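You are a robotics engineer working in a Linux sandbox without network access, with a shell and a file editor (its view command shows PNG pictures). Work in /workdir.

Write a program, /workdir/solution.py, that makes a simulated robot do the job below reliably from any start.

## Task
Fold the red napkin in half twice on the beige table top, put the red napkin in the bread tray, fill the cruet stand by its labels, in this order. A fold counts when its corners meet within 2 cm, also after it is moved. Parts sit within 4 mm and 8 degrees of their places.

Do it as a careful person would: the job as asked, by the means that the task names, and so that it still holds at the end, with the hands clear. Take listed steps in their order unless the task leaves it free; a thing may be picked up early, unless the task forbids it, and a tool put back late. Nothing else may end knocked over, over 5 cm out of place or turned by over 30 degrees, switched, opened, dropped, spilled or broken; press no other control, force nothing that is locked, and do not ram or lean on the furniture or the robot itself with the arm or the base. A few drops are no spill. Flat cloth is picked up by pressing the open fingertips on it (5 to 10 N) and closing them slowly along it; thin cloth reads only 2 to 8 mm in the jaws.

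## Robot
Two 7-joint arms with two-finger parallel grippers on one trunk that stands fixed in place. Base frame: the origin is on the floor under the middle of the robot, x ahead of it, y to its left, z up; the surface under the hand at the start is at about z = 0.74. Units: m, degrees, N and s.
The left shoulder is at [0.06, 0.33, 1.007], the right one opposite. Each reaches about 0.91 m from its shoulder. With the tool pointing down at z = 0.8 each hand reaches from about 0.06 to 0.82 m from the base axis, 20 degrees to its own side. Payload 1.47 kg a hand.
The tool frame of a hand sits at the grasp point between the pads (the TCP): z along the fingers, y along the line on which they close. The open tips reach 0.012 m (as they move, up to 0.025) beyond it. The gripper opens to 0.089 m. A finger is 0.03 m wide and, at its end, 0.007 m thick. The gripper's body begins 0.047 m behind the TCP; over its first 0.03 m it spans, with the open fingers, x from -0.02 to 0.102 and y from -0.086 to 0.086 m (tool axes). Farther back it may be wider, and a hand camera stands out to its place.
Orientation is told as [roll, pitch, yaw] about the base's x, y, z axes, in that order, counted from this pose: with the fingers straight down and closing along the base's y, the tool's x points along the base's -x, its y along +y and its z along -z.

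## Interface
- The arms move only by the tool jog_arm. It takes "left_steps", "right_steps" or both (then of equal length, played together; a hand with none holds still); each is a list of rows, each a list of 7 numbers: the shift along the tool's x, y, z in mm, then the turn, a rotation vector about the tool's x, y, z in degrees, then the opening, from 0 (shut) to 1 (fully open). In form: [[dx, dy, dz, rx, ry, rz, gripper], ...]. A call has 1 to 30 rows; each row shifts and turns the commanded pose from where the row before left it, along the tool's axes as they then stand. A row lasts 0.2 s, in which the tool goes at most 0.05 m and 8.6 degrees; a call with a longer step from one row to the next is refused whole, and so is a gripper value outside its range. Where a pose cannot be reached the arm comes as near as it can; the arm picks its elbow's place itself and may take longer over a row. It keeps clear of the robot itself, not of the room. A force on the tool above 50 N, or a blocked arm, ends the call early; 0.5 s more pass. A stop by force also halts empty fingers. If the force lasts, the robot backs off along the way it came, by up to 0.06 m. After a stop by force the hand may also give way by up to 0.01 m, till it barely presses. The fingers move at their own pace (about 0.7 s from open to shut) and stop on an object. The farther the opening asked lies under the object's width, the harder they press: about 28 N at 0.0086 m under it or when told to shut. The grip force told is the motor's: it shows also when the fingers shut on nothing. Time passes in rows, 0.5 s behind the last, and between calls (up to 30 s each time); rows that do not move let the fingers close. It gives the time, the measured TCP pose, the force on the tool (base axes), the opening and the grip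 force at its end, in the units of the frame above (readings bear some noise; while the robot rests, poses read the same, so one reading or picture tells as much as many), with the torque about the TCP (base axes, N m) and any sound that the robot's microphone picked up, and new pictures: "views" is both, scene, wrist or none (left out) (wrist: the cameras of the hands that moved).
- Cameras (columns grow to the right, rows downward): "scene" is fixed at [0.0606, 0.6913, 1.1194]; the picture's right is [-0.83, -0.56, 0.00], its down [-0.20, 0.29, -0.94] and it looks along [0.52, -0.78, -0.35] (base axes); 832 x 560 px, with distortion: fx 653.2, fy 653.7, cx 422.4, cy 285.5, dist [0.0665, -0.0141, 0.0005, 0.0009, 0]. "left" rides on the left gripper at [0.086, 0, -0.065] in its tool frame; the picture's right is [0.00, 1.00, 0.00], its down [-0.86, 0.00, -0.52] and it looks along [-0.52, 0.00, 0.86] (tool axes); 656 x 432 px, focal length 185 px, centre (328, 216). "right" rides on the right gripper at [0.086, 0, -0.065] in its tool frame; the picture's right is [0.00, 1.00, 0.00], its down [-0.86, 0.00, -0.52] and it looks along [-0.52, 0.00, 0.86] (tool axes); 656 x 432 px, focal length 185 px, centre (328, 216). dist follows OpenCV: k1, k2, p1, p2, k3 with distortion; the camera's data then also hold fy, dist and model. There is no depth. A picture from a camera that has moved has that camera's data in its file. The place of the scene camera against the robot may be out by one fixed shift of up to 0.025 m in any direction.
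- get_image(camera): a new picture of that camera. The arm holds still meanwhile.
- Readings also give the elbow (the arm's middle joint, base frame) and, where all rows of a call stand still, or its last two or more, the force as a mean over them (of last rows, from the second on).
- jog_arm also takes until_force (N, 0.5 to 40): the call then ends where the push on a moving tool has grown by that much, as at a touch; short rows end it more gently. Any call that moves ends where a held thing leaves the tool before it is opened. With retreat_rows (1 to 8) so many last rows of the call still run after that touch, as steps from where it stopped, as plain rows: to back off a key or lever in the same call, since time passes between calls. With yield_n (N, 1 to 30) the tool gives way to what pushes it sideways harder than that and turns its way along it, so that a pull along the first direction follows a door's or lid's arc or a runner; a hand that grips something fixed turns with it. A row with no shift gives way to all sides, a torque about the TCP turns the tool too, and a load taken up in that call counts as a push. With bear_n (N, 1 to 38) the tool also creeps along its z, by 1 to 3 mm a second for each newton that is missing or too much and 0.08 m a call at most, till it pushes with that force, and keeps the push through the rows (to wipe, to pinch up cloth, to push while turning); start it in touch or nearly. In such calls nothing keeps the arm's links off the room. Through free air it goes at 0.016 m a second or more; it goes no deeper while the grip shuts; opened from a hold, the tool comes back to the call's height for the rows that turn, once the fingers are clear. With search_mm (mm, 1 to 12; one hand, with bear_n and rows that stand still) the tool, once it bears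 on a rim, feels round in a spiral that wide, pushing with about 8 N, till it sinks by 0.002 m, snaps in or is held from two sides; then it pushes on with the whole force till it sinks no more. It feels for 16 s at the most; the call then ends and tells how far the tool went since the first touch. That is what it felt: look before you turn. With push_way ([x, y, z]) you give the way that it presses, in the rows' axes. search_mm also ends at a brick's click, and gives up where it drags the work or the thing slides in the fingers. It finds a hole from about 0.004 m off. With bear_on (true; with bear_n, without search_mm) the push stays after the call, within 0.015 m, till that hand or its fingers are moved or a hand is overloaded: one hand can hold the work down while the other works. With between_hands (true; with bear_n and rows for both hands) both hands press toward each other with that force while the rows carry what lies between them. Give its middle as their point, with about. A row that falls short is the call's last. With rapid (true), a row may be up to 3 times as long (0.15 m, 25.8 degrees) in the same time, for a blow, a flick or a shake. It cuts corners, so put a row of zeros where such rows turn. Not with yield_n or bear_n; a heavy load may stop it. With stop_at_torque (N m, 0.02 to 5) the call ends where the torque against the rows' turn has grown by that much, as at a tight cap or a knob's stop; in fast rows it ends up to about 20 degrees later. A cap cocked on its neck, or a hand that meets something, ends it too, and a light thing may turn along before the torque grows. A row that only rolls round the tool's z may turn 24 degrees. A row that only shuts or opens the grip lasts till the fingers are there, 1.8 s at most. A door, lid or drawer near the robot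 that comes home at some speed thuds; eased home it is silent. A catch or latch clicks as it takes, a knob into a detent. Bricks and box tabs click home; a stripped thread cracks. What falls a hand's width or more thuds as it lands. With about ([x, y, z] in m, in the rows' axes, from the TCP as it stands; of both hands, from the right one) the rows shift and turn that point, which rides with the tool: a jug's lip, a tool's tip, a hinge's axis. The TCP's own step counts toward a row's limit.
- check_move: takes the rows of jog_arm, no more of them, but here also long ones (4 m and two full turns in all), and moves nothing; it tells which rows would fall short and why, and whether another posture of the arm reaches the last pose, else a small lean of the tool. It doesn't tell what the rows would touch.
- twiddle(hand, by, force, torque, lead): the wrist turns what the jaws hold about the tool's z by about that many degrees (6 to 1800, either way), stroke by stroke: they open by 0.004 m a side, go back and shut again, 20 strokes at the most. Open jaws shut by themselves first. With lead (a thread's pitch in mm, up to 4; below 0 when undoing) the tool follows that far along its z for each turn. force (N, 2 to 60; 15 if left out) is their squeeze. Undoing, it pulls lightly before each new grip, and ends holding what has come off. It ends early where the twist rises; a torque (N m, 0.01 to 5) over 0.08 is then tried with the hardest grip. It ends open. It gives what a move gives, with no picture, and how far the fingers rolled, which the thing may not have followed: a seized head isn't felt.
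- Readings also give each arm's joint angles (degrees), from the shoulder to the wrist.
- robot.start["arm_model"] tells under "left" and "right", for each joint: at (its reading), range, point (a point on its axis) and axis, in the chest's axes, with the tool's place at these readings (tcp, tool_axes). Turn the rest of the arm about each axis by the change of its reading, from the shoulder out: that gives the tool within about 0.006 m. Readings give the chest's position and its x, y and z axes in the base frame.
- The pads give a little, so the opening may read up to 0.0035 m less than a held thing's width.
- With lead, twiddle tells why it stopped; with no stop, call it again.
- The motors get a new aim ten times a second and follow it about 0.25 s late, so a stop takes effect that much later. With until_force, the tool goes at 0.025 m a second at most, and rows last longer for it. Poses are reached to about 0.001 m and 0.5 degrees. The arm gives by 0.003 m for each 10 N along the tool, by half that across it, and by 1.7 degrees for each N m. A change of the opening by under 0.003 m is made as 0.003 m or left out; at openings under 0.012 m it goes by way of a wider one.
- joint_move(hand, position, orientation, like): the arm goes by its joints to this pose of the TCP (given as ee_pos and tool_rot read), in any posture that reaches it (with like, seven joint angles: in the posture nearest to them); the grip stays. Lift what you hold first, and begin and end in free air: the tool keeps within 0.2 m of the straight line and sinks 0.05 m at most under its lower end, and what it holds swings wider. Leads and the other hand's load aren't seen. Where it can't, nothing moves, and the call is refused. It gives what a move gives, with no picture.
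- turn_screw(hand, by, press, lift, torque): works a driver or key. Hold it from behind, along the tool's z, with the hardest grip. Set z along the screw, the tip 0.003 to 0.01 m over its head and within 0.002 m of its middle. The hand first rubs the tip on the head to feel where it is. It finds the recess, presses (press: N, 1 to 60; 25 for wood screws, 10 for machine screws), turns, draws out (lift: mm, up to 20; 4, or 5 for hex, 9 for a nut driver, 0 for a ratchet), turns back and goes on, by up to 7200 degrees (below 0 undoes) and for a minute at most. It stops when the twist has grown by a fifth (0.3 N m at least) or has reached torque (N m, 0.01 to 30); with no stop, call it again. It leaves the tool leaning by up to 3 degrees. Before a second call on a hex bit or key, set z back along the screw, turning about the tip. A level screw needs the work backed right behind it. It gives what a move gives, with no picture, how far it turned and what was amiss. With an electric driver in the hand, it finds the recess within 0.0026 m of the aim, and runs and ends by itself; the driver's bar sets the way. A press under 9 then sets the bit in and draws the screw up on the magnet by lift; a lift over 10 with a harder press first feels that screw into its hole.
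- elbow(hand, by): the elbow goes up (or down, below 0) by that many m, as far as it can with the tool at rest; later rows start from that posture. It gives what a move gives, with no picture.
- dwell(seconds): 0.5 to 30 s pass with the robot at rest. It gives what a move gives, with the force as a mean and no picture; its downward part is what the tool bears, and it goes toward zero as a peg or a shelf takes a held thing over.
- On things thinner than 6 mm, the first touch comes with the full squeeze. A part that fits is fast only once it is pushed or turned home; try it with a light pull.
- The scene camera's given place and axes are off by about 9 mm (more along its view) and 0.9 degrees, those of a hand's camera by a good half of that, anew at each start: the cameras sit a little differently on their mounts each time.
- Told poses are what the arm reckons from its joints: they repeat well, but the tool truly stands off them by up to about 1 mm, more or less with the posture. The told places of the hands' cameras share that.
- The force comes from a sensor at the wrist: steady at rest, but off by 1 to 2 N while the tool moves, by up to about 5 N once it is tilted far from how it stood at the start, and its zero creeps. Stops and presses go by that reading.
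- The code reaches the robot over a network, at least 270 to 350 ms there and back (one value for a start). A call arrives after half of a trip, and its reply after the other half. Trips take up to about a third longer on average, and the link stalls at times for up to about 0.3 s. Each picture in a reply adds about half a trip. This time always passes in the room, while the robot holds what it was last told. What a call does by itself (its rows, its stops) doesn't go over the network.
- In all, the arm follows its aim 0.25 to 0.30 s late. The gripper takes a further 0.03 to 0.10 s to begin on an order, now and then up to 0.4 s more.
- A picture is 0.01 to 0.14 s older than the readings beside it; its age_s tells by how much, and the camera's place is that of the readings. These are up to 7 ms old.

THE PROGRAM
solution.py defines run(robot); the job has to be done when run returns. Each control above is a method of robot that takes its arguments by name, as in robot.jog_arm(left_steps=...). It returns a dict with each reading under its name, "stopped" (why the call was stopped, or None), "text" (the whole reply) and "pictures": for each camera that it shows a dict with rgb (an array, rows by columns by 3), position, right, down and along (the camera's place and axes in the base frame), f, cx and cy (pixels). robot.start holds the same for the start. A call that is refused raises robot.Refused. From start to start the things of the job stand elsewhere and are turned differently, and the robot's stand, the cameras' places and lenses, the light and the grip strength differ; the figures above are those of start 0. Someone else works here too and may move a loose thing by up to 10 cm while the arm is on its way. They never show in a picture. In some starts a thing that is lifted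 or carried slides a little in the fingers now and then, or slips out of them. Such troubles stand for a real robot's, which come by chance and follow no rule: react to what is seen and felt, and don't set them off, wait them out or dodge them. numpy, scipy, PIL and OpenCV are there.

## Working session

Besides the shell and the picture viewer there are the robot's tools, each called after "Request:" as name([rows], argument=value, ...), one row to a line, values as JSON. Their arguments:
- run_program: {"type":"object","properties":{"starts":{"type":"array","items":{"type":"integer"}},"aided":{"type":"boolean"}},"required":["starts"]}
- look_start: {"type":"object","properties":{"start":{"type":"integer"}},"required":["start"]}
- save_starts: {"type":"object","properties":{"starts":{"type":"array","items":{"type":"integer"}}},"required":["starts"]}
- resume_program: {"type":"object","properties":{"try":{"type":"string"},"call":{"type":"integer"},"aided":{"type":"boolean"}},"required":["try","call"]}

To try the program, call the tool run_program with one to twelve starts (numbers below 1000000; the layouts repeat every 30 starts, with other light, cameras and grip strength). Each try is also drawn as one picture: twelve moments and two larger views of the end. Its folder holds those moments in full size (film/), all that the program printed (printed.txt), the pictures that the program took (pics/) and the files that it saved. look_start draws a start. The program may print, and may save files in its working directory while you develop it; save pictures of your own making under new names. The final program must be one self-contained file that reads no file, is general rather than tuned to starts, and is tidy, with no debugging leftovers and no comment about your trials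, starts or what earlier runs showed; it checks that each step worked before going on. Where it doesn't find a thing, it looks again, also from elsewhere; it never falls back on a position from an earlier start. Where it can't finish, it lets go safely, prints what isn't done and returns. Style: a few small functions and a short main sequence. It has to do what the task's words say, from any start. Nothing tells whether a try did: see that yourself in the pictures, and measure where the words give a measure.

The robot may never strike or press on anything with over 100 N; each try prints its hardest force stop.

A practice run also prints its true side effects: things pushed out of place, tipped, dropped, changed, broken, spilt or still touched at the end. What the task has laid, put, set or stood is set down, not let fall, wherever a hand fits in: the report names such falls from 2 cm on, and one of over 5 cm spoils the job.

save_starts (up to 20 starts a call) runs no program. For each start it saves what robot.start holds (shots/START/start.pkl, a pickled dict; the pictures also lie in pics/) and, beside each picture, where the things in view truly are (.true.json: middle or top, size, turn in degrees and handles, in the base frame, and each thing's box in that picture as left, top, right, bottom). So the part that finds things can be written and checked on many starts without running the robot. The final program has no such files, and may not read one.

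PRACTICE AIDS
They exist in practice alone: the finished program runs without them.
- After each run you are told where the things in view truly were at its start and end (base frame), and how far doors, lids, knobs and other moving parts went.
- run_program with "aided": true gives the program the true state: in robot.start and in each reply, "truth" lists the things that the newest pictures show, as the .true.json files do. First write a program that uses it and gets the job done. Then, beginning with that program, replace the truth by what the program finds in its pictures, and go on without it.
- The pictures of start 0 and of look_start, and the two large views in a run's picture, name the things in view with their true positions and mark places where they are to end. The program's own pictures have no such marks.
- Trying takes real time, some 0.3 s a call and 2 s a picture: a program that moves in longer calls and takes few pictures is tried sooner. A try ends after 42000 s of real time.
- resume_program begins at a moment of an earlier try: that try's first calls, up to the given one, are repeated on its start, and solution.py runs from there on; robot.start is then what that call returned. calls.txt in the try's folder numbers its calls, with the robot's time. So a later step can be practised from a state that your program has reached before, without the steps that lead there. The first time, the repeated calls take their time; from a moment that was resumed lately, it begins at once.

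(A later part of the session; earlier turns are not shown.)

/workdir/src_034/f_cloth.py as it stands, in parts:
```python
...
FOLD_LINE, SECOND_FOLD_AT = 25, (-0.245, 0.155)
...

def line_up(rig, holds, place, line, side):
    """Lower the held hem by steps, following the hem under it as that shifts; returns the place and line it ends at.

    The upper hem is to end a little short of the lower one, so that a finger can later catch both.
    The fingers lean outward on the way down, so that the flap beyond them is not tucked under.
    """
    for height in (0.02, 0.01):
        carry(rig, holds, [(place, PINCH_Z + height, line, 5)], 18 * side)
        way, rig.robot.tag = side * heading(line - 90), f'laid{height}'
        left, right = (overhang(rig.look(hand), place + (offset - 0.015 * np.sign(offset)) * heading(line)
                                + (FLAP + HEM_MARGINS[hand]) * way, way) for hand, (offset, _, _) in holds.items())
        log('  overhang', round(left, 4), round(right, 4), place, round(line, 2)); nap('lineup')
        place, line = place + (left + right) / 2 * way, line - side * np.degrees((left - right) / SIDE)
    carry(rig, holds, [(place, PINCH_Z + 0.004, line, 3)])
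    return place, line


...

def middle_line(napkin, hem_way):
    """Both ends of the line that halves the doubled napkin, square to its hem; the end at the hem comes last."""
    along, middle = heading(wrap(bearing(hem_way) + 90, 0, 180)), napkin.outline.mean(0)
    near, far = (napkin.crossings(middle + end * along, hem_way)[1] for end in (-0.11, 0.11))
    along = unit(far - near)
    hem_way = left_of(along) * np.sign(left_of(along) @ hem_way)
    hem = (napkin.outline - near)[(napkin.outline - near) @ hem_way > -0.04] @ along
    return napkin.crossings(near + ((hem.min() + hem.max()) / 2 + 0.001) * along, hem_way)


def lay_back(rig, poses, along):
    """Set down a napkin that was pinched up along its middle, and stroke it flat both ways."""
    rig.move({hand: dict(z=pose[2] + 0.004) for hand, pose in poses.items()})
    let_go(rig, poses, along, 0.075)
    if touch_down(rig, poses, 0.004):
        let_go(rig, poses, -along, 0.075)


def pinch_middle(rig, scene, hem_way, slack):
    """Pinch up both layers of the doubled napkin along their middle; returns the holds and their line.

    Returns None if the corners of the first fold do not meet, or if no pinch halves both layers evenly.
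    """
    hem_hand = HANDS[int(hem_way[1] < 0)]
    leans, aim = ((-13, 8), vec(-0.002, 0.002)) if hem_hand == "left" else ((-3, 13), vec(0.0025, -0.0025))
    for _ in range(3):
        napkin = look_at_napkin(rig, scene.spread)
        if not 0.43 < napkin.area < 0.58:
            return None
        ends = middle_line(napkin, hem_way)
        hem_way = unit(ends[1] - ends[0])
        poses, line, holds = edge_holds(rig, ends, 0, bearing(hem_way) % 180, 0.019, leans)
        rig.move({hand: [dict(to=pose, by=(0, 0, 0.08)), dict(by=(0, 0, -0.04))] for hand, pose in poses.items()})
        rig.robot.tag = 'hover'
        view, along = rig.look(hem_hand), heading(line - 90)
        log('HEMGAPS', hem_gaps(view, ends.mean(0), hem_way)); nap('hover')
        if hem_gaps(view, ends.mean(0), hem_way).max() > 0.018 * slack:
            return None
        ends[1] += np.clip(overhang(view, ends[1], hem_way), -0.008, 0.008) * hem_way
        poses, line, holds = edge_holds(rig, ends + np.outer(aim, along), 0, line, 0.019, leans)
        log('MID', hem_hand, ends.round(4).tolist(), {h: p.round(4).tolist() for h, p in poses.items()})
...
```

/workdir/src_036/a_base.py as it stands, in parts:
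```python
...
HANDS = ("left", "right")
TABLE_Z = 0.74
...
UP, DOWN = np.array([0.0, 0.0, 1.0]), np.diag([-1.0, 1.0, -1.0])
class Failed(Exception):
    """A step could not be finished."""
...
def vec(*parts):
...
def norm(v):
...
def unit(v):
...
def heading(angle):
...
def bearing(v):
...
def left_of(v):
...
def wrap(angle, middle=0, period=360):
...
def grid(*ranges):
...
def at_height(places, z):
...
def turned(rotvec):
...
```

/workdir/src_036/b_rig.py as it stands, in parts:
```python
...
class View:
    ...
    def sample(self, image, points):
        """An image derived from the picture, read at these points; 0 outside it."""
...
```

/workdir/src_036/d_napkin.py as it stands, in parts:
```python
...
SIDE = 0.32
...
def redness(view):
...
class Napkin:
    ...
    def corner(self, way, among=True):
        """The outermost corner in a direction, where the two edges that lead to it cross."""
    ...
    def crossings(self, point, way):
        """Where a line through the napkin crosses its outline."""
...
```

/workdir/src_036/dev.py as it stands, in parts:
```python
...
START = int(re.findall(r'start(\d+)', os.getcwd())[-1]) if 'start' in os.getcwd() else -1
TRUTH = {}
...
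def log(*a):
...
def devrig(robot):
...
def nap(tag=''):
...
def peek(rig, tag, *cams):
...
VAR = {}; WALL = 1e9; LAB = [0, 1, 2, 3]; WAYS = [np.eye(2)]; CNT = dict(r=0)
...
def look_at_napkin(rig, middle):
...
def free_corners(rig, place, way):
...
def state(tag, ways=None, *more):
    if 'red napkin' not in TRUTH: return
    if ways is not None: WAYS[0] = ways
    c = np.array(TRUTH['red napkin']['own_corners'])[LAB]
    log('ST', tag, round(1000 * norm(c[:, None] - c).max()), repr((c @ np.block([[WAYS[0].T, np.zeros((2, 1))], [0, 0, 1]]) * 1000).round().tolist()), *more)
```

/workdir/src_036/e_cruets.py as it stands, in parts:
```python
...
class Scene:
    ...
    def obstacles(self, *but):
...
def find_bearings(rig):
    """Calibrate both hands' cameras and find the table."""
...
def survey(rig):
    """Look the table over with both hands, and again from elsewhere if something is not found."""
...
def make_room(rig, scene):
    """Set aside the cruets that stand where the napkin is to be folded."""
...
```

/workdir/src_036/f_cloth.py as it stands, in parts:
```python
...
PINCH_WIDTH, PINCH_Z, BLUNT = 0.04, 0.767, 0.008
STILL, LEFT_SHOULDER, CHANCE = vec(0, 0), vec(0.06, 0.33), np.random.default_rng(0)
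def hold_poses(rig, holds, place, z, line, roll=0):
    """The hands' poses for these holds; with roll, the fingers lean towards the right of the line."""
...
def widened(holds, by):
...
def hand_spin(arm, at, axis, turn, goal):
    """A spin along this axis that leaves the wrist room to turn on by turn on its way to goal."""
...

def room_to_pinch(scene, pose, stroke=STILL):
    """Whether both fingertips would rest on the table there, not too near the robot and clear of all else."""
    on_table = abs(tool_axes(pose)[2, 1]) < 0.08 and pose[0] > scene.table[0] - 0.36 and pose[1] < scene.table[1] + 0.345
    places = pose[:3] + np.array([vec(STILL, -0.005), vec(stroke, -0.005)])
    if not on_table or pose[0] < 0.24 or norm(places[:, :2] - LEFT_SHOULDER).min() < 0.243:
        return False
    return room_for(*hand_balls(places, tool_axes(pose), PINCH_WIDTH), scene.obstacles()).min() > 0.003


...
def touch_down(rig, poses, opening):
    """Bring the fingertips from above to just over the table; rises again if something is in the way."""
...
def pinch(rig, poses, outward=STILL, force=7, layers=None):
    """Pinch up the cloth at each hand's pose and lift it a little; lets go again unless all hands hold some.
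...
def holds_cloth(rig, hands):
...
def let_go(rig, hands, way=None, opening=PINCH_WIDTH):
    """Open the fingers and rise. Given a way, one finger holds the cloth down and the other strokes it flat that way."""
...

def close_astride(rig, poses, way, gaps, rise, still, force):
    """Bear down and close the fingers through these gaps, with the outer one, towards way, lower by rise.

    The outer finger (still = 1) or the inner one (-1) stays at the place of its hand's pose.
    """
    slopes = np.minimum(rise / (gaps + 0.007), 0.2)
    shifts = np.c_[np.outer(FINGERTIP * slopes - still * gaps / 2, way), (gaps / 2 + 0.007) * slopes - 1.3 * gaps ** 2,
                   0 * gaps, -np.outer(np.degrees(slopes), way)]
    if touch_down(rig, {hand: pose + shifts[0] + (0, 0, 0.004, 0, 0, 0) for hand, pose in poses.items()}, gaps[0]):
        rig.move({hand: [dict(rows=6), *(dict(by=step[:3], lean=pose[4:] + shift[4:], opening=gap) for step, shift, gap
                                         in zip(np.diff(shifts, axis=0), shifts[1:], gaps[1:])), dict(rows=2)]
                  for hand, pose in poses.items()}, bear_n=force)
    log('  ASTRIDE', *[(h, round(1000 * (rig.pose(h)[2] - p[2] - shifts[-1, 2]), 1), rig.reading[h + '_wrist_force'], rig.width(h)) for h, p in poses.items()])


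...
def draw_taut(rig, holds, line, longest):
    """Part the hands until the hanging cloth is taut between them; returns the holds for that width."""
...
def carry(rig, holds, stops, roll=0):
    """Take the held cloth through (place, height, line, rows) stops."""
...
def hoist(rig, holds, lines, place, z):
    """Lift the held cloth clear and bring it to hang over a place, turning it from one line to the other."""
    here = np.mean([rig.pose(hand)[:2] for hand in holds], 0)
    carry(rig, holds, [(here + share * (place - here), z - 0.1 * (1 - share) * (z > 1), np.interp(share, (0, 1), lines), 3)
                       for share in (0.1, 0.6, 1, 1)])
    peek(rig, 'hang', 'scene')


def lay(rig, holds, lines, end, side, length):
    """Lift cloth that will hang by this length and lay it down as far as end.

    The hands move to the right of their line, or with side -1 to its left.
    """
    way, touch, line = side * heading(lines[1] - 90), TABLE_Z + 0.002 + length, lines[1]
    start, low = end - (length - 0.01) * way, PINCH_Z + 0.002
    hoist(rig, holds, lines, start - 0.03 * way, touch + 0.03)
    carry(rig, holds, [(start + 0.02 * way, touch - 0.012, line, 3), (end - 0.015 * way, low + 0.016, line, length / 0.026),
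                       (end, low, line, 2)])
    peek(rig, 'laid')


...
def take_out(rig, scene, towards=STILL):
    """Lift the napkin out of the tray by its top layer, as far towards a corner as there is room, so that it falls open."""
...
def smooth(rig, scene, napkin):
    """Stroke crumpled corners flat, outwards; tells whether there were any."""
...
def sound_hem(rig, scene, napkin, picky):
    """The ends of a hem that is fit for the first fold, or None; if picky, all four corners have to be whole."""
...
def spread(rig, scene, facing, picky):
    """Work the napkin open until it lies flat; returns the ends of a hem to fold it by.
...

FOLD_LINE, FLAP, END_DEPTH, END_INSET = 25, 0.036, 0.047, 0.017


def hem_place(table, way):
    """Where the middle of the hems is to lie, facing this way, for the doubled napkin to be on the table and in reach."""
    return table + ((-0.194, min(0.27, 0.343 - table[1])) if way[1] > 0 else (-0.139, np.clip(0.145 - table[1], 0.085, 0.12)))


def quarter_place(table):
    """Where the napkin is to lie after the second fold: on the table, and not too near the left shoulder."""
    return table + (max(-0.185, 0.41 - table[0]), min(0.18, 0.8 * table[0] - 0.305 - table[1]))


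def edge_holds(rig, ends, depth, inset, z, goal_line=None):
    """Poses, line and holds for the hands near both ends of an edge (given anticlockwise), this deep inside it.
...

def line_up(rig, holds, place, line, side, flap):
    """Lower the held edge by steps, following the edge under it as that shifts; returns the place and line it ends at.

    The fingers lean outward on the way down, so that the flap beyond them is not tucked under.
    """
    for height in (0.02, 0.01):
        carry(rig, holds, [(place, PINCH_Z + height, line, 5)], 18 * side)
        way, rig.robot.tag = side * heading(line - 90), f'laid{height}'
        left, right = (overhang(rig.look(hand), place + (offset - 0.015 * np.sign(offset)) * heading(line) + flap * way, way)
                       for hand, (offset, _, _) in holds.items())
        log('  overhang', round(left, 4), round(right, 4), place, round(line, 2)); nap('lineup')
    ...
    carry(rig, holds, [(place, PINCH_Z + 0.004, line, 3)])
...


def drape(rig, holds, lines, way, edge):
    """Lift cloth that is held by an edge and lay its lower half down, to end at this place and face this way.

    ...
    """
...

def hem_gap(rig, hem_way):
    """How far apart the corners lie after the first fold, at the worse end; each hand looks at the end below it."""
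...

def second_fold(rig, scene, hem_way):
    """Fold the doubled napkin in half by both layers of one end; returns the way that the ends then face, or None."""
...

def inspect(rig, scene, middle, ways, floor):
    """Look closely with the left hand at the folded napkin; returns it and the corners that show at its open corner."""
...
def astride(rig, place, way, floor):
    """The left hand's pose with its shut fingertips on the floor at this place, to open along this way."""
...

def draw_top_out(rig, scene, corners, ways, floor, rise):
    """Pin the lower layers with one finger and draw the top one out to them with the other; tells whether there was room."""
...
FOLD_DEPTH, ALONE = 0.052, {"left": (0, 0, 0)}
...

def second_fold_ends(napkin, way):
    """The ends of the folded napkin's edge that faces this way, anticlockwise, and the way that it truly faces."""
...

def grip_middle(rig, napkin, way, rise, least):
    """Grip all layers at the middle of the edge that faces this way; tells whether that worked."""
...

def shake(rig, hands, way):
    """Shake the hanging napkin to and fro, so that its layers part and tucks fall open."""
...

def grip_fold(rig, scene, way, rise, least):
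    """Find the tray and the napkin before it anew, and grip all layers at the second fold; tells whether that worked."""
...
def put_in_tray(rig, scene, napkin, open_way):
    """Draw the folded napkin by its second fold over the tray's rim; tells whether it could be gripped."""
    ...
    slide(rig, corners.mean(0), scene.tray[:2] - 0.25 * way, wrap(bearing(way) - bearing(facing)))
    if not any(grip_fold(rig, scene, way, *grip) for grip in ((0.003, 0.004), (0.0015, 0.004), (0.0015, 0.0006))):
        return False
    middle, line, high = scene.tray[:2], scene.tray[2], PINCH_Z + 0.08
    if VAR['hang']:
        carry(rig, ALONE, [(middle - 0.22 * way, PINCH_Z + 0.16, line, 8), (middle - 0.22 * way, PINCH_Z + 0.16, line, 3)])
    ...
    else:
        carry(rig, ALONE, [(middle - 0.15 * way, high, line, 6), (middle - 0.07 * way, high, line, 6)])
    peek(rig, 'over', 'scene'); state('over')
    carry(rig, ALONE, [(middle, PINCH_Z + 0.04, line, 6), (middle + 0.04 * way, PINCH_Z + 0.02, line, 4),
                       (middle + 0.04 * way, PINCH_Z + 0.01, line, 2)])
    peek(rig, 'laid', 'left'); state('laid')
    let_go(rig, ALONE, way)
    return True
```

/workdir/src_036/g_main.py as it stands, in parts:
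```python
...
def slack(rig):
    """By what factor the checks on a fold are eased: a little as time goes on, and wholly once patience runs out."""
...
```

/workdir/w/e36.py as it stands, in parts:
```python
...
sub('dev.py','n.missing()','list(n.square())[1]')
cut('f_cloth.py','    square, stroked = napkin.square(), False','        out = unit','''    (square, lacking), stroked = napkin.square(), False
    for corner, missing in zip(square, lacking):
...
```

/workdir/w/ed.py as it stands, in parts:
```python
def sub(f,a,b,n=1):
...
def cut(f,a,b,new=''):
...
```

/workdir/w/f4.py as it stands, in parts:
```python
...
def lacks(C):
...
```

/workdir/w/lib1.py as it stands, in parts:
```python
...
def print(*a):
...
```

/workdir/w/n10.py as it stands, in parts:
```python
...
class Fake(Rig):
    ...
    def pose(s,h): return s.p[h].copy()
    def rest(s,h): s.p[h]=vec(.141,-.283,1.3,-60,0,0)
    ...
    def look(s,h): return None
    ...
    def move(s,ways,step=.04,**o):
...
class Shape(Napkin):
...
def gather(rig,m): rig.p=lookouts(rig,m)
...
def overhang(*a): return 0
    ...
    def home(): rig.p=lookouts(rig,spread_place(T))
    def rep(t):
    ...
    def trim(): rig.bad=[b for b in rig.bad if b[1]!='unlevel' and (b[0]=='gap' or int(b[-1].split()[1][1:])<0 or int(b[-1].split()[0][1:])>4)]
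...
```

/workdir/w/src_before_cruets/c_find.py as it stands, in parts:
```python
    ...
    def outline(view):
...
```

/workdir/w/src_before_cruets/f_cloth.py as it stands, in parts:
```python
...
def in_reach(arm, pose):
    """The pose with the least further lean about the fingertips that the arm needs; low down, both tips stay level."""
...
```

```bash
cd /workdir; cat w/ed.py; cat w/n10.py; cat mk.sh; sed -n '/^class Scene/,/^def /p' src/*.py | head -50
```

```text
def sub(f,a,b,n=1):
    f='/workdir/src/'+f; s=open(f).read(); assert a in s,(f,a); open(f,'w').write(s.replace(a,b,n))
def cut(f,a,b,new=''):
    f='/workdir/src/'+f; s=open(f).read(); i=s.index(a); j=s.index(b,i) if b else len(s); open(f,'w').write(s[:i]+new+s[j:])
# dry run of the cloth steps with a kinematic stand-in
__name__='x'; exec(open('w/n6.py').read())
def log(*a):
    if 'no room' in str(a[:1]): print(*a)
peek=nap=say=log; START=0; TRUTH={}; _t0=time.time(); ROUNDS=1
class Fake(Rig):
    calls=0
    def __init__(s,st):
        s.arms={h:Arm(st,h) for h in HANDS}; s.opening=dict.fromkeys(HANDS,OPEN); s.p={}; s.scene=None; s.bad=[]; s.robot=s; s.w=.05; s.reading=__import__('collections').defaultdict(int)
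    def pose(s,h): return s.p[h].copy()
    def rest(s,h): s.p[h]=vec(.141,-.283,1.3,-60,0,0)
    def width(s,h): return s.w
    def travel(s,h,p): s.p[h]=p
    def joints(s,h): return np.zeros(7)
    def look(s,h): return None
    picture=look
    def move(s,ways,step=.04,**o):
        ways={h:w if isinstance(w,list) else [w] for h,w in ways.items()}
        for pts in itertools.zip_longest(*ways.values(),fillvalue={}):
            a=dict(s.p)
            if 'opening' in pts[0]: s.w=max(pts[0]['opening'],.004)
            for h,p in zip(ways,pts): s.p[h]=waypoint(vec(s.p[h],0),p)[:6]
            for f in (.5,1):
                P={h:a[h]+f*(s.p[h]-a[h]) for h in HANDS}
                for h in ways:
                    arm=s.arms[h]; q,ok=arm.inverse(P[h][None],0); c=arm.clearance(q,.04,furniture(s.scene.table))[0]
                    e=norm(arm.forward(q)[0][0]-P[h][:3]); c2=room_for(*hand_balls(P[h][:3],tool_axes(P[h]),min(s.w,.088)),s.scene.obstacles())
                    if (not ok[0] and (e>.004 or q[0,3]<22)) or c<0 or c2<0: s.bad.append((h[0],(P[h]-vec(s.scene.table,0,0,0,0)).round(2).tolist(),'q',q[0,[3,5,6]].round().tolist(),'e%.0f c%.0f %.0f'%(1e3*e,1e3*c,1e3*c2)))
                    if P[h][2]<.772 and f==1 and o.get('bear_n') and abs(tool_axes(P[h])[2,1])>.08: s.bad.append((h[0],'unlevel',P[h].round(2).tolist()))
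                (l,r),(rr,_)=(hand_balls(P[h][:3],tool_axes(P[h]),.04) for h in HANDS); g=(norm(l[:,None]-rr)-r[:,None]-r).min()
                if g<.02: s.bad.append(('gap',round(float(g),3),P['left'].round(2).tolist(),P['right'].round(2).tolist()))
Real=Napkin
class Shape(Napkin):
    def __init__(s,c,a,b,turn):
        k=c+np.array([(-a,-b),(a,-b),(a,b),(-a,b),(-a,-b)])/2@np.array([heading(turn),heading(turn+90)])
        s.outline=np.concatenate([np.linspace(p,q,int(norm(p-q)/.002),endpoint=False) for p,q in zip(k,k[1:])]); s.area=a*b/SIDE**2
if len(sys.argv)>2: pass
exec(open('w/x10.py').read())
def gather(rig,m): rig.p=lookouts(rig,m)
def state(*a): pass
def Napkin(*a): return AFTER
def free_corners(rig,place,way):
    u=rig.p['left'][:2]-rig.p['right'][:2]; h=.161 if norm(u)>.2 else .08; u=unit(u)
    return np.array([place+.14*way+h*u,place+.14*way-h*u]),0
def overhang(*a): return 0
def lopsided(*a): return vec(.004,.002)
def open_corner(v,n,ways,z): return n.outline.mean(0)+.078*ways.sum(0)-np.array([(0,0),(0,0),SHORT_BY.pop() if SHORT_BY else (0,0)])@ways
VAR=dict(inset=.023,flap=.035,iron=0,hang=2)
def find_tray(v,m,r): return m,1
seen=set()
for s in eval(sys.argv[1]):
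    th=L[s]; st=load(f'shots/{s}/start.pkl'); rig=Fake(st); rig.sc=sc=rig.scene=mk(th); rig.out=[]; T=sc.table; sc.spread=spread_place(T); SHORT_BY=[]
    make_room(rig,sc)
    def home(): rig.p=lookouts(rig,spread_place(T))
    def rep(t):
        if rig.bad: print('  ',t,len(rig.bad),*rig.bad[0], '...',*(rig.bad[-1] if len(rig.bad)>1 else ()))
        rig.bad=[]
    def trim(): rig.bad=[b for b in rig.bad if b[1]!='unlevel' and (b[0]=='gap' or int(b[-1].split()[1][1:])<0 or int(b[-1].split()[0][1:])>4)]
    def lev(): rig.bad=[b for b in rig.bad if b[1]!='unlevel']
    AFTER=sq=Shape(spread_place(T),.322,.322,0)
    home(); e=sound_hem(rig,sc,sq,0) if not os.environ.get('E') else sq.corners()[[int(os.environ['E']),int(os.environ['E'])-3]]; hem=first_fold(rig,sc,e); hem_gap(rig,hem); print(s,T,(sc.tray[:2]-T).round(2),'LR'[int(hem[1]<0)]); rep('F1')
    half=Shape(hem_place(T,hem)-.08*hem,.325,.16,FOLD_LINE); look_at_napkin=lambda *a: half
    home(); op=second_fold(rig,sc,hem); lev(); print('    op',op.round(1)); rep('F2')
    AFTER=Shape(quarter_place(T),.15,.155,FOLD_LINE); ways=np.array([op,left_of(op)*np.sign(left_of(op)@hem)]); rig.move({h:dict(z=.92) for h in HANDS}); rig.rest('right')
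    look_at_napkin=lambda *a: AFTER; _w=Fake.width; Fake.width=lambda s,h:.008
    for two in (0,1): settle(rig,sc,AFTER,ways,two,1); lev(); rep('settle%d'%two)
    Fake.width=_w
    SHORT_BY=[(.03,0),(0,.03)]; n,g=even_out(rig,sc,quarter_place(T),ways,TABLE_Z,.016); lev(); rep('nudge'); g>.01 and print('   no room to nudge')
    way=heading(sc.tray[2]-90); ways=ways@turned((sc.tray[2]+90-bearing(ways[0]))*UP)[:2,:2].T
    AFTER=Shape(sc.tray[:2]-.25*way,.155,.15,sc.tray[2]); _w=Fake.width; Fake.width=lambda s,h:.008; put_in_tray(rig,sc,n,op); Fake.width=_w; trim(); rep('in')
    AFTER=Shape(sc.tray[:2],.155,.15,sc.tray[2]); SHORT_BY=[(.03,0),(0,.03)]; n,g=even_out(rig,sc,sc.tray[:2],ways,TABLE_Z+.004,.016); trim(); rep('nudgeT'); g>.01 and print('   no room to nudge in tray')
#!/bin/sh
cd /workdir; cat src/[a-h]_*.py src/dev.py $(for x in "$@"; do echo w/$x.py; done) > solution.py; python3 -c "import solution" && wc -l solution.py
class Scene:
    """Where things were last seen: the stand and the tray as (x, y, turn), the cruets by their feet."""

    def __init__(self, views, table):
        self.table, self.spread = table, spread_place(table)
        for reach in (0.03, 0.12):
            self.stand, stand_fit = find_stand(views, vec(table + (0.05, 0.03), 0), (reach, reach, 8))
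            if stand_fit > 0.42:
                break
        self.tray, tray_fit = find_tray(views, vec(table + (-0.19, -0.15), 0), (0.1, 0.12, 45))
        self.tray[2] = wrap(self.tray[2], 0, 90)
        self.rings = read_labels(views, self.stand)
        self.cruets = find_cruets(views, table, self.stand, self.rings, self.tray)
        self.cloth = cloth_box(views, table)
        self.sure = stand_fit > 0.35 and tray_fit > 0.4
        log('SCENE', self.stand, round(stand_fit, 2), self.tray, round(tray_fit, 2), list(map(int, self.rings.values()))); compare(self)

    def slot(self, name):
        return slots(self.stand)[self.rings[name]]

    def waiting(self):
        """The cruets that are not in their rings."""
        return [name for name in CRUETS if name not in self.cruets or norm(self.cruets[name] - self.slot(name)) > 0.02]

    def obstacles(self, *but):
        things = {name: box(foot, (0.004, 0.004, CRUETS[name] - 0.01), rounding=0.013) for name, foot in self.cruets.items()}
        things["rings"] = box(vec(self.stand[:2], TABLE_Z), (0.022, 0.122, RING_TOP), (0, 0, self.stand[2]))
        things["plate"] = box(slots(self.stand, -0.009, 0)[2], (0.034, 0.128, 0.004), (0, 0, self.stand[2]))
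        things["tray"] = tray_box(self.tray)
        return furniture(self.table) + [thing for name, thing in things.items() if name not in but]


def find_bearings(rig):
```

```bash
cd /workdir; cat > w/e37.py <<'E'
exec(open('w/ed.py').read())
F='f_cloth.py'
sub(F,'def room_to_pinch(scene, pose, stroke=STILL):','def room_to_pinch(scene, pose, stroke=STILL, *but):')
sub(F,'PINCH_WIDTH), scene.obstacles()).min() > 0.003','PINCH_WIDTH), scene.obstacles(*but)).min() > 0.003')
sub(F,'def close_astride(','''def iron(rig, scene, poses, way, *but):
    """Press shut fingertips on the cloth, where there is room; one holds it down while the other strokes it this way."""
    poses = {hand: pose for hand, pose in poses.items() if room_to_pinch(scene, pose, 0.065 * way, *but)}
    log('  IRON', *poses)
    if poses and touch_down(rig, poses, 0.004):
        let_go(rig, poses, way, 0.085)


def close_astride(''')
sub(F,'''    carry(rig, holds, [(here + share * (place - here), z - 0.1 * (1 - share) * (z > 1), np.interp(share, (0, 1), lines), 3)
                       for share in (0.1, 0.6, 1, 1)])
    peek(rig, 'hang', 'scene')
''','''    return carry(rig, holds, [(here + share * (place - here), z - 0.1 * (1 - share) * (z > 1), np.interp(share, (0, 1), lines), 3)
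                              for share in (0.1, 0.6, 1, 1)])
''')
sub(F,'''    The hands move to the right of their line, or with side -1 to its left.
''','''    The hands move to the right of their line, or with side -1 to its left. If they are held up, the left goes on alone.
''')
sub(F,'''    hoist(rig, holds, lines, start - 0.03 * way, touch + 0.03)
    carry(rig, holds, [(start + 0.02 * way, touch - 0.012, line, 3), (end - 0.015 * way, low + 0.016, line, length / 0.026),
                       (end, low, line, 2)])
''','''    landing = [(start + 0.02 * way, touch - 0.012, line, 3), (end - 0.015 * way, low + 0.016, line, length / 0.026), (end, low, line, 2)]
    if (hoist(rig, holds, lines, start - 0.03 * way, touch + 0.03) or carry(rig, holds, landing)) and rig.pose("left")[2] > 0.82:
        log('HELD UP')
        rig.move({"right": [dict(opening=PINCH_WIDTH, rows=3), dict(by=(0, 0, 0.05))]})
        middle = (start + end) / 2 + (0, 0.06)
        rig.move({"left": [dict(to=middle, z=1.1), dict(to=rig.arms["left"].in_reach(vec(middle, low + 0.01, rig.pose("left")[3], 0, 0)))]})
''')
cut(F,'FOLD_LINE, FLAP, END_DEPTH','def hem_place','''FOLD_LINE, FLAP, SECOND_FOLD_AT = 25, 0.036, (-0.245, 0.155)
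LANDING = [(0.25, 0.14, 3), (0.2, 0.122, 3), (0.1, 0.095, 6), (0.015, 0.022, 6), (0, 0.005, 2)]


''')
cut(F,'def quarter_place','def free_corners','''def edge_holds(rig, ends, depth, inset, leans=None):
    """Poses, line and holds for the hands near both ends of an edge (given anticlockwise), this deep inside it.

    With leans the hands stand back to back, as they have to at a short edge.
    """
    left, right = sorted(ends, key=lambda end: -end @ (0.2, 1))
    line, holds = wrap(bearing(left - right), 90), {}
    for (hand, arm), end, lean in zip(rig.arms.items(), (left, right), leans or (0, 0)):
        spin = 90 * arm.sign - 90 if leans else hand_spin(arm, end, line, FOLD_LINE - line, end) - line
        holds[hand] = (arm.sign * (norm(left - right) / 2 - inset), spin, lean)
    place = ends.mean(0) + depth * left_of(unit(ends[1] - ends[0]))
    return hold_poses(rig, holds, place, PINCH_Z, line), line, holds


def hem_holds(rig, ends):
    return edge_holds(rig, ends, 0.024, 0.014)


def edge_facing(napkin, way):
    """The ends of the napkin's edge that faces this way, anticlockwise, and the way that it truly faces."""
    ends = np.array([napkin.corner(way + side * left_of(way)) for side in (-1, 1)])
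    return ends, -left_of(unit(ends[1] - ends[0]))


''')
cut(F,'def drape(','def hem_gap(','''def drape(rig, holds, line, way, edge):
    """Lift the napkin, held by a hem, and lay its lower half down, to end at this place and face this way.

    Returns the holds, the free corners and how much the blunter one lacks.
    """
    hoist(rig, holds, (line, FOLD_LINE), edge + 0.025 * way, PINCH_Z + SIDE)
    if holds_cloth(rig, holds):
        holds = draw_taut(rig, holds, FOLD_LINE, 2.06 * holds["left"][0] + 0.006)
        carry(rig, holds, [(edge - back * way, PINCH_Z + height, FOLD_LINE, rows) for back, height, rows in
                           ((-0.01, 0.289, 2), (0.06, 0.267, 3), (0.2, 0.141, 7), (0.195, 0.108, 2), (0.14, 0.085, 4))])
    if not holds_cloth(rig, holds):
        raise Failed("the napkin has slipped")
    rig.robot.tag = 'half'
    targets, missing = free_corners(rig, edge - 0.14 * way, way)
    log('targets', targets.round(3).tolist(), 'span', round(norm(targets[0] - targets[1]), 3), (targets - edge) @ way, 'missing', round(missing, 4)); nap('half')
    return holds, targets, missing


def close_fold(rig, holds, targets, side):
    """Set the held corners down on these free ones and stroke them flat; returns the way that the hems face."""
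    line = np.clip(bearing(targets[0] - targets[1]), FOLD_LINE - 8, FOLD_LINE + 8)
    place, line = line_up(rig, holds, targets.mean(0) - (FLAP + 0.005) * side * heading(line - 90), line, side)
    way = side * heading(line - 90)
    let_go(rig, holds, way)
    if touch_down(rig, hold_poses(rig, widened(holds, -0.022), place - 0.004 * way, PINCH_Z + 0.002, line), 0.004):
        let_go(rig, holds, way, 0.052)
    return way


def first_fold(rig, scene, ends):
    """Fold the flat napkin in half by the hem with these ends.

    Returns the way that the hems then face, or None if it came to no fold, and whether the lower hem lay smooth.
    """
    (poses, line, holds), outward = hem_holds(rig, ends), -left_of(unit(ends[1] - ends[0]))
    log('pair', True, False, poses['left'].round(2), poses['right'].round(2))
    if not pinch(rig, poses, outward):
        return None, False
    side = np.sign(heading(line - 90) @ outward)
    way = side * heading(FOLD_LINE - 90)
    edge = hem_place(scene.table, way)
    try:
        holds, targets, missing = drape(rig, holds, line, way, edge)
    except Failed:
        carry(rig, holds, [(edge - 0.18 * way, PINCH_Z + height, FOLD_LINE, 5) for height in (0.09, 0.012)])
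        let_go(rig, holds)
        return None, False
    lacking = max(missing, 0.326 - norm(targets[0] - targets[1]))
    return close_fold(rig, holds, targets, side), lacking < 0.012 * slack(rig)


def iron_first_fold(rig, scene, hem_way):
    """Press the crease flat at both ends and stroke the top layer from there to the hem."""
    ends, outward = edge_facing(look_at_napkin(rig, scene.spread), -hem_way)
    for depth in (0.014, 0.085):
        iron(rig, scene, edge_holds(rig, ends, depth, 0.028)[0], -outward)
        state('iron1')


''')
sub(F,'def line_up(rig, holds, place, line, side, flap):','def line_up(rig, holds, place, line, side):')
sub(F,'+ flap * way, way)','+ FLAP * way, way)')
cut(F,'def second_fold(rig','def inspect(','''def middle_line(napkin, hem_way):
    """Both ends of the line that halves the doubled napkin, square to its hem; the end at the hem comes last."""
    along, middle = heading(wrap(bearing(hem_way) + 90, 0, 180)), napkin.outline.mean(0)
    near, far = (napkin.crossings(middle + end * along, hem_way)[1] for end in (-0.11, 0.11))
    along = unit(far - near)
    hem_way = left_of(along) * np.sign(left_of(along) @ hem_way)
    hem = (napkin.outline - near)[(napkin.outline - near) @ hem_way > -0.04] @ along
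    return napkin.crossings(near + (hem.min() + hem.max()) / 2 * along, hem_way)


def lopsided(view, middle, along, hem_way):
    """By how much the near half of a napkin held at its middle outreaches the far half, along the hem and across it."""
    offsets = grid(np.arange(-0.18, 0.18, 0.001), np.arange(0, 0.13, 0.001))
    points = at_height(middle + offsets @ [along, hem_way], TABLE_Z + 0.003)
    red = view.sample(cv2.erode(redness(view), np.ones((2, 2))), points) > 0.25
    near, far = offsets[np.where(red[:, None], offsets @ [[-0.5, 0.5], [1, 1]], -1).argmax(0)]
    return vec(-near[0] - far[0], near[1] - far[1])


def pinch_middle(rig, scene, hem_way):
    """Pinch up both layers of the doubled napkin along their middle; returns the holds and their line, or None."""
    hem_hand = HANDS[int(hem_way[1] < 0)]
    leans = (-13, 6) if hem_hand == "left" else (-3, 13)
    for _ in range(3):
        napkin = look_at_napkin(rig, scene.spread)
        if not 0.43 < napkin.area < 0.58:
            return None
        ends = middle_line(napkin, hem_way)
        hem_way = unit(ends[1] - ends[0])
        poses, line, holds = edge_holds(rig, ends, 0, 0.019, leans)
        rig.move({hand: [dict(to=pose, by=(0, 0, 0.08)), dict(by=(0, 0, -0.04))] for hand, pose in poses.items()})
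        rig.robot.tag = 'hover'
        ends[1] += np.clip(overhang(rig.look(hem_hand), ends[1], hem_way), -0.008, 0.008) * hem_way
        poses, line, holds = edge_holds(rig, ends, 0, 0.019, leans)
        along = heading(line - 90)
        log('MID', hem_hand, ends.round(4).tolist(), {h: p.round(4).tolist() for h, p in poses.items()}); state('pre', np.array([along, hem_way]))
        if pinch(rig, poses, STILL, 10, (hem_hand, 0.002, 0.012)):
            rig.move({hand: dict(by=(0, 0, 0.025)) for hand in holds})
            rig.robot.tag = 'mid'
            longer, wider = lopsided(rig.look(hem_hand), ends.mean(0), along, hem_way)
            log('LOPSIDED', round(1000 * longer), round(1000 * wider)); state('mid')
            return holds, line
    return None


def second_fold(rig, scene, holds, line):
    """Lift the doubled napkin, held along its middle, so that its halves hang together, and draw them out on the table.

    Returns the place of the fold and the way that the open end faces.
    """
    along, end = heading(line - 90), scene.table + SECOND_FOLD_AT
    hoist(rig, holds, (line, line), end + 0.27 * along, PINCH_Z + 0.175)
    peek(rig, 'hang', 'scene'); state('hang')
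    if VAR['taut']:
        holds = draw_taut(rig, holds, line, 2 * holds["left"][0] + 0.014)
        state('thang')
    carry(rig, holds, [(end + ahead * along, PINCH_Z + height, line, rows) for ahead, height, rows in LANDING])
    peek(rig, 'layA', 'left'); state('layA')
    let_go(rig, holds, -along, 0.045)
    state('free')
    level = {hand: (offset, spin, -4 * np.sign(offset)) for hand, (offset, spin, _) in holds.items()}
    for depth in (-0.008, 0.06):
        iron(rig, scene, hold_poses(rig, level, end + depth * along, PINCH_Z, line), along)
        state('ironA')
    return end - 0.02 * along, along


''')
sub(F,'def draw_top_out(','''def iron_across(rig, scene, napkin, way, aside, depth, floor):
    """Iron the folded napkin this way with the left hand, from this deep inside its fold and so far beside its middle."""
    start = napkin.crossings(napkin.outline.mean(0) + aside, way)[0] + depth * way
    iron(rig, scene, {"left": astride(rig, start, way, floor + 0.003)}, way, "tray")


def draw_top_out(''')
cut(F,'def second_fold_ends','def grip_middle')
sub(F,'second_fold_ends(napkin, way)','edge_facing(napkin, way)')
cut(F,'def shake(rig','def grip_fold')
cut(F,"    if VAR['hang']:","    peek(rig, 'over'",'''    carry(rig, ALONE, [(middle - 0.15 * way, high, line, 6), (middle - 0.07 * way, high, line, 6)])
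''')
sub(F,"    peek(rig, 'over', 'scene'); state('over')\n","")
sub(F,"    peek(rig, 'laid', 'left'); state('laid')\n    let_go(rig, ALONE, way)","    state('laid')\n    let_go(rig, ALONE, way)")
sub(F,"if not any(grip_fold(rig, scene, way, *grip) for grip in ((0.003, 0.004), (0.0015, 0.004), (0.0015, 0.0006))):\n        return False\n","if not any(grip_fold(rig, scene, way, *grip) for grip in ((0.003, 0.004), (0.0015, 0.004), (0.0015, 0.0006))):\n        return False\n    state('tgrip')\n")
sub('dev.py',"""    log('ST', tag, round(1000 * norm(c[:, None] - c).max()), repr((c @ np.block([[WAYS[0].T, np.zeros((2, 1))], [0, 0, 1]]) * 1000).round().tolist()), *more)""",
"""    M = np.block([[WAYS[0].T, np.zeros((2, 1))], [0, 0, 1]]) * 1000; n = TRUTH['red napkin']
    log('ST', tag, round(1000 * norm(c[:, None] - c).max()), repr((c @ M).round().tolist()), 'top', round(1000 * n['top_z'] - 740), 'Q', repr((np.array(n['corners']) @ M).round().tolist()), *more)""")
E
python3 w/e37.py
cat > w/x11.py <<'E'
CAP=4700
def spread_mm(): c=np.array(TRUTH['red napkin']['own_corners']); return 1000*norm(c[:,None]-c).max()
def f1_mm(): c=np.array(TRUTH['red napkin']['own_corners'])[LAB]; return 1000*max(norm(c[0]-c[1]),norm(c[2]-c[3]))
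def timecap(extra=0):
    if time.time()-_t0>CAP+extra: raise Failed('wall cap')
def seen(rig,sc,middle,ways,floor,tag):
    napkin,corners=inspect(rig,sc,middle,ways,floor); gap=norm(corners[:,None]-corners).max()
    log('GAP',round(1000*gap),((corners-corners[-1])@ways.T*1000).round().tolist(),round(napkin.area,3)); state(tag,ways)
    rig.move({'left':dict(z=.88)}); return napkin
def cycle(rig,sc,facing,picky):
    ends=spread(rig,sc,facing,picky); timecap(-300)
    hem,sound=first_fold(rig,sc,ends)
    if hem is None: log('F1 abort'); return None,True
    k=START+(c:=CNT.get('c',0)); CNT['c']=c+1
    VAR.update(iron=k%3!=0,taut=k%2); log('F2 start',VAR,'sound',sound)
    state('f1',np.array([heading(wrap(bearing(hem)+90,0,180)),hem]))
    if f1_mm()>60: return hem,False
    if VAR['iron'] or f1_mm()>18: iron_first_fold(rig,sc,hem)
    if f1_mm()>26: return hem,False
    held=pinch_middle(rig,sc,hem)
    if held is None: log('F2 abort'); return hem,False
    fold,op=second_fold(rig,sc,*held); middle=fold+.08*op
    ways=np.array([op,left_of(op)*np.sign(left_of(op)@hem)])
    rig.move({h:dict(z=.92) for h in HANDS}); rig.rest('right')
    napkin=seen(rig,sc,middle,ways,TABLE_Z,'seen')
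    if spread_mm()>70: gather(rig,sc.spread); return op,False
    for depth in (.014,.08): iron_across(rig,sc,napkin,ways[1],.055*ways[0],depth,TABLE_Z); state('ironB')
    napkin=seen(rig,sc,middle,ways,TABLE_Z,'seen'); timecap()
    if spread_mm()>40: gather(rig,sc.spread); return op,False
    WAYS[0]=ways=ways@turned((sc.tray[2]+90-bearing(ways[0]))*UP)[:2,:2].T
    if not put_in_tray(rig,sc,napkin,op): gather(rig,sc.spread); return ways[0],False
    floor=TABLE_Z+.004; napkin=seen(rig,sc,sc.tray[:2],ways,floor,'tray')
    for way,aside,depth,tag in ((0,-.05,.014,'tA2'),(0,.05,.014,'tA1'),(1,.05,.014,'tB1'),(0,.05,.075,'tA3')):
        iron_across(rig,sc,napkin,ways[way],aside*ways[1-way],depth,floor); state(tag)
    seen(rig,sc,sc.tray[:2],ways,floor,'tray'); log('TRAY',round(spread_mm()),'t',rig.reading['time']); timecap(-900)
    take_out(rig,sc,ways.sum(0)); return None,False
def run(robot):
    global WALL
    rig=devrig(robot); spy=rig.robot; WALL=CAP-450
    try:
        spy.tag='cal'; find_bearings(rig)
        sc=make_room(rig,survey(rig)); log('ROOM t',rig.reading['time']); gather(rig,sc.spread); st=None,False
        for j in range(30): st=cycle(rig,sc,*st)
    except Exception: log(traceback.format_exc())
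E
python3 - <<'E'
s=open('/workdir/w/n10.py').read()
s=s.replace("exec(open('w/x10.py').read())\n","").replace("VAR=dict(inset=.023,flap=.035,iron=0,hang=2)","VAR=dict(taut=1)")
s=s.replace("    if 'no room' in str(a[:1]): print(*a)","    if a[:1]==('  IRON',): IR.append(''.join(h[0] for h in a[1:]) or '-')\nIR=[]")
i=s.index("    home(); e=sound_hem")
s=s[:i]+'''    home(); e=sound_hem(rig,sc,sq,0) if not os.environ.get('E') else sq.corners()[[int(os.environ['E']),int(os.environ['E'])-3]]; hem,_=first_fold(rig,sc,e); print(s,T,(sc.tray[:2]-T).round(2),'LR'[int(hem[1]<0)]); rep('F1')
    half=Shape(hem_place(T,hem)-.08*hem,.33,.16,FOLD_LINE); look_at_napkin=lambda *a: (home(),half)[1]
    iron_first_fold(rig,sc,hem); rep('iron1')
    held=pinch_middle(rig,sc,hem); rep('mid'); fold,op=second_fold(rig,sc,*held); rep('F2')
    AFTER=n=Shape(fold+.08*op,.16,.16,FOLD_LINE); ways=np.array([op,left_of(op)*np.sign(left_of(op)@hem)]); rig.move({h:dict(z=.92) for h in HANDS}); rig.rest('right')
    inspect(rig,sc,fold+.08*op,ways,TABLE_Z)
    for depth in (.014,.08): iron_across(rig,sc,n,ways[1],.055*ways[0],depth,TABLE_Z)
    rep('ironB')
    way=heading(sc.tray[2]-90); ways=ways@turned((sc.tray[2]+90-bearing(ways[0]))*UP)[:2,:2].T
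    AFTER=Shape(sc.tray[:2]-.25*way,.155,.15,sc.tray[2]); _w=Fake.width; Fake.width=lambda s,h:.008; put_in_tray(rig,sc,n,op); Fake.width=_w; trim(); rep('in')
    AFTER=n=Shape(sc.tray[:2],.16,.16,sc.tray[2])
    for way,aside,depth in ((0,-.05,.014),(0,.05,.014),(1,.05,.014),(0,.05,.075)): iron_across(rig,sc,n,ways[way],aside*ways[1-way],depth,TABLE_Z+.004)
    trim(); rep('ironT'); print('    ',*IR); IR.clear()
'''
open('/workdir/w/n11.py','w').write(s)
E
python3 w/n11.py '[13,11,2,0,1,15,5,17,22]' 2>&1 | cut -c1-240; echo; E=1 python3 w/n11.py '[13,11,1,5,22]' 2>&1 | cut -c1-240
```

```text
13 [0.56 0.  ] [-0.14 -0.21] R
   F2 3 l [-0.28, 0.21, 0.77, 115.0, 1.27, -2.72] q [175.0, 20.0, 138.0] e7 c129 127 ... l [-0.29, 0.21, 0.81, 115.0, 1.27, -2.72] q [175.0, 32.0, 142.0] e9 c134 131
     l lr lr lr l l l l l l
11 [ 0.61 -0.05] [-0.17 -0.2 ] L
   in 3 l [-0.18, -0.25, 0.77, -10.0, 0.0, 0.0] q [31.0, 74.0, 50.0] e9 c84 -26 ... l [-0.18, -0.25, 0.84, -10.0, 0.0, 0.0] q [35.0, 79.0, 50.0] e16 c90 44
     r lr lr lr l l l l l l
2 [0.61 0.05] [-0.21 -0.14] R
     lr lr lr lr l l l l l l
0 [ 0.66 -0.05] [-0.23 -0.2 ] L
     r lr lr lr l l - l l l
1 [0.66 0.  ] [-0.22 -0.19] L
     lr lr lr lr l l l l l l
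15 [0.66 0.05] [-0.23 -0.2 ] L
     r lr lr lr l l l l l l
5 [ 0.71 -0.05] [-0.19 -0.15] L
     r lr lr lr l l - l l l
17 [0.71 0.05] [-0.22 -0.18] L
   F2 8 r [-0.01, 0.19, 0.94, -65.0, 8.48, 15.62] q [28.0, 67.0, 104.0] e72 c109 127 ... r [-0.13, 0.14, 0.83, -65.0, -1.69, 3.63] q [29.0, 78.0, 108.0] e7 c127 111
   ironB 2 r [-0.13, 0.14, 0.87, -65.0, -1.69, 3.63] q [34.0, 80.0, 108.0] e15 c124 141 ... r [-0.13, 0.14, 0.92, -65.0, -1.69, 3.63] q [30.0, 86.0, 108.0] e22 c123 171
     r lr lr lr l l l l l l
22 [0.71 0.1 ] [-0.24 -0.13] L
   F2 13 r [-0.01, 0.19, 0.94, -65.0, 10.99, 18.78] q [28.0, 62.0, 106.0] e82 c75 142 ... r [-0.12, 0.13, 0.83, -65.0, -5.07, 10.88] q [31.0, 74.0, 106.0] e29 c82 106
   ironB 2 r [-0.12, 0.13, 0.88, -65.0, -5.07, 10.88] q [28.0, 79.0, 107.0] e32 c81 141 ... r [-0.12, 0.13, 0.92, -65.0, -5.07, 10.88] q [28.0, 82.0, 108.0] e39 c80 170
     r r lr lr l l - l l l

13 [0.56 0.  ] [-0.14 -0.21] R
   F2 3 l [-0.28, 0.21, 0.77, 115.0, 1.27, -2.72] q [175.0, 20.0, 138.0] e7 c129 127 ... l [-0.29, 0.21, 0.81, 115.0, 1.27, -2.72] q [175.0, 32.0, 142.0] e9 c134 131
     l lr lr lr l l l l l l
11 [ 0.61 -0.05] [-0.17 -0.2 ] R
   in 3 l [-0.18, -0.25, 0.77, -10.0, 0.0, 0.0] q [31.0, 74.0, 50.0] e9 c84 -26 ... l [-0.18, -0.25, 0.84, -10.0, 0.0, 0.0] q [35.0, 79.0, 50.0] e16 c90 44
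     lr r lr lr l l l l l l
1 [0.66 0.  ] [-0.22 -0.19] R
     lr lr lr lr l l l l l l
5 [ 0.71 -0.05] [-0.19 -0.15] R
     lr r lr lr l l l - l l
22 [0.71 0.1 ] [-0.24 -0.13] R
   F2 13 r [-0.01, 0.18, 0.94, -65.0, 5.19, 22.31] q [28.0, 64.0, 103.0] e87 c66 144 ... r [-0.12, 0.13, 0.83, -65.0, -5.07, 10.88] q [31.0, 74.0, 106.0] e29 c82 106
   ironB 2 r [-0.12, 0.13, 0.88, -65.0, -5.07, 10.88] q [28.0, 79.0, 107.0] e32 c81 141 ... r [-0.12, 0.13, 0.92, -65.0, -5.07, 10.88] q [28.0, 82.0, 108.0] e39 c80 170
     lr l lr lr l l l - l l
```

```bash
cd /workdir; cat > w/e38.py <<'E'
exec(open('w/ed.py').read())
F='f_cloth.py'
sub(F,'FOLD_LINE, FLAP, SECOND_FOLD_AT = 25, 0.036, (-0.245, 0.155)','FOLD_LINE, FLAP = 25, 0.036')
sub(F,'[(0.25, 0.14, 3), (0.2, 0.122, 3), (0.1, 0.095, 6)','[(0.24, 0.14, 3), (0.195, 0.122, 3), (0.1, 0.095, 6)')
sub(F,'''    along, end = heading(line - 90), scene.table + SECOND_FOLD_AT
    hoist(rig, holds, (line, line), end + 0.27 * along, PINCH_Z + 0.175)
''','''    lines = line, np.interp(scene.table[0], (0.56, 0.71), (115, 90))
    line, along, end = lines[1], heading(lines[1] - 90), scene.table + (max(-0.295, 0.33 - scene.table[0]), 0.13)
    hoist(rig, holds, lines, end + 0.255 * along, PINCH_Z + 0.175)
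    WAYS[0] = np.array([along, left_of(along) * np.sign(left_of(along) @ WAYS[0][1])])
''')
sub(F,'''        iron(rig, scene, edge_holds(rig, ends, depth, 0.028)[0], -outward)
''','''        choices = [edge_holds(rig, ends, depth, inset)[0] for inset in (0.028, 0.05, 0.075)]
        iron(rig, scene, max(choices, key=lambda poses: sum(room_to_pinch(scene, pose) for pose in poses.values())), -outward)
''')
E
python3 w/e38.py; sed -i 's/^VAR=dict(taut=1)/VAR=dict(taut=1); WAYS=[np.eye(2)]/; s/Shape(fold+.08\*op,.16,.16,FOLD_LINE)/Shape(fold+.08*op,.16,.16,bearing(op))/' w/n11.py; python3 w/n11.py '[13,11,2,0,1,15,5,17,22]' 2>&1 | cut -c1-240; echo; E=1 python3 w/n11.py '[11,2,5,22]' 2>&1 | cut -c1-240
```

```text
13 [0.56 0.  ] [-0.14 -0.21] R
   iron1 1 gap 0.014 [0.41, 0.28, 0.94, 57.5, 0.0, 0.0] [0.33, 0.14, 0.94, 57.5, 0.0, 0.0] ...
     lr lr lr lr l l l l l l
11 [ 0.61 -0.05] [-0.17 -0.2 ] L
   iron1 1 gap 0.014 [0.5, 0.17, 0.94, 57.5, 0.0, 0.0] [0.42, 0.03, 0.94, 57.5, 0.0, 0.0] ...
   in 3 l [-0.18, -0.25, 0.77, -10.0, 0.0, 0.0] q [31.0, 74.0, 50.0] e9 c84 -26 ... l [-0.18, -0.25, 0.84, -10.0, 0.0, 0.0] q [35.0, 79.0, 50.0] e16 c90 44
     lr lr lr lr l l l l l l
2 [0.61 0.05] [-0.21 -0.14] R
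     lr lr lr lr l l l l l l
0 [ 0.66 -0.05] [-0.23 -0.2 ] L
   iron1 1 gap 0.014 [0.55, 0.17, 0.94, 57.5, 0.0, 0.0] [0.47, 0.03, 0.94, 57.5, 0.0, 0.0] ...
     lr lr lr lr l l - l l l
1 [0.66 0.  ] [-0.22 -0.19] L
     lr lr lr lr l l l l l l
15 [0.66 0.05] [-0.23 -0.2 ] L
   iron1 1 gap 0.014 [0.55, 0.27, 0.94, 57.5, 0.0, 0.0] [0.47, 0.13, 0.94, 57.5, 0.0, 0.0] ...
     lr lr lr lr l l l l l l
5 [ 0.71 -0.05] [-0.19 -0.15] L
     lr lr lr lr l l - l l l
17 [0.71 0.05] [-0.22 -0.18] L
   iron1 1 gap 0.014 [0.59, 0.27, 0.94, 57.5, 0.0, 0.0] [0.5, 0.13, 0.94, 57.5, 0.0, 0.0] ...
     lr lr lr lr l l l l l l
22 [0.71 0.1 ] [-0.24 -0.13] L
     lr lr lr lr l l - l l l

11 [ 0.61 -0.05] [-0.17 -0.2 ] R
   in 3 l [-0.18, -0.25, 0.77, -10.0, 0.0, 0.0] q [31.0, 74.0, 50.0] e9 c84 -26 ... l [-0.18, -0.25, 0.84, -10.0, 0.0, 0.0] q [35.0, 79.0, 50.0] e16 c90 44
     lr r lr lr l l l l l l
2 [0.61 0.05] [-0.21 -0.14] R
     lr lr lr lr l l l l l l
5 [ 0.71 -0.05] [-0.19 -0.15] R
     lr r lr lr l l l - l l
22 [0.71 0.1 ] [-0.24 -0.13] R
     lr l lr lr l l l - l l
```

```bash
cd /workdir; sed -i 's/for inset in (0.028, 0.05, 0.075)/for inset in (0.028, 0.055)/' src/f_cloth.py; python3 w/n11.py '[13,0,17]' 2>&1 | cut -c1-200; ./mk.sh x11; python3 -m pyflakes solution.py 2>/dev/null | grep -v "redefinition" | head; cp -r src src_037
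```

```text
13 [0.56 0.  ] [-0.14 -0.21] R
     l lr lr lr l l l l l l
0 [ 0.66 -0.05] [-0.23 -0.2 ] L
     r lr lr lr l l - l l l
17 [0.71 0.05] [-0.22 -0.18] L
     r lr lr lr l l l l l l
1850 solution.py
```

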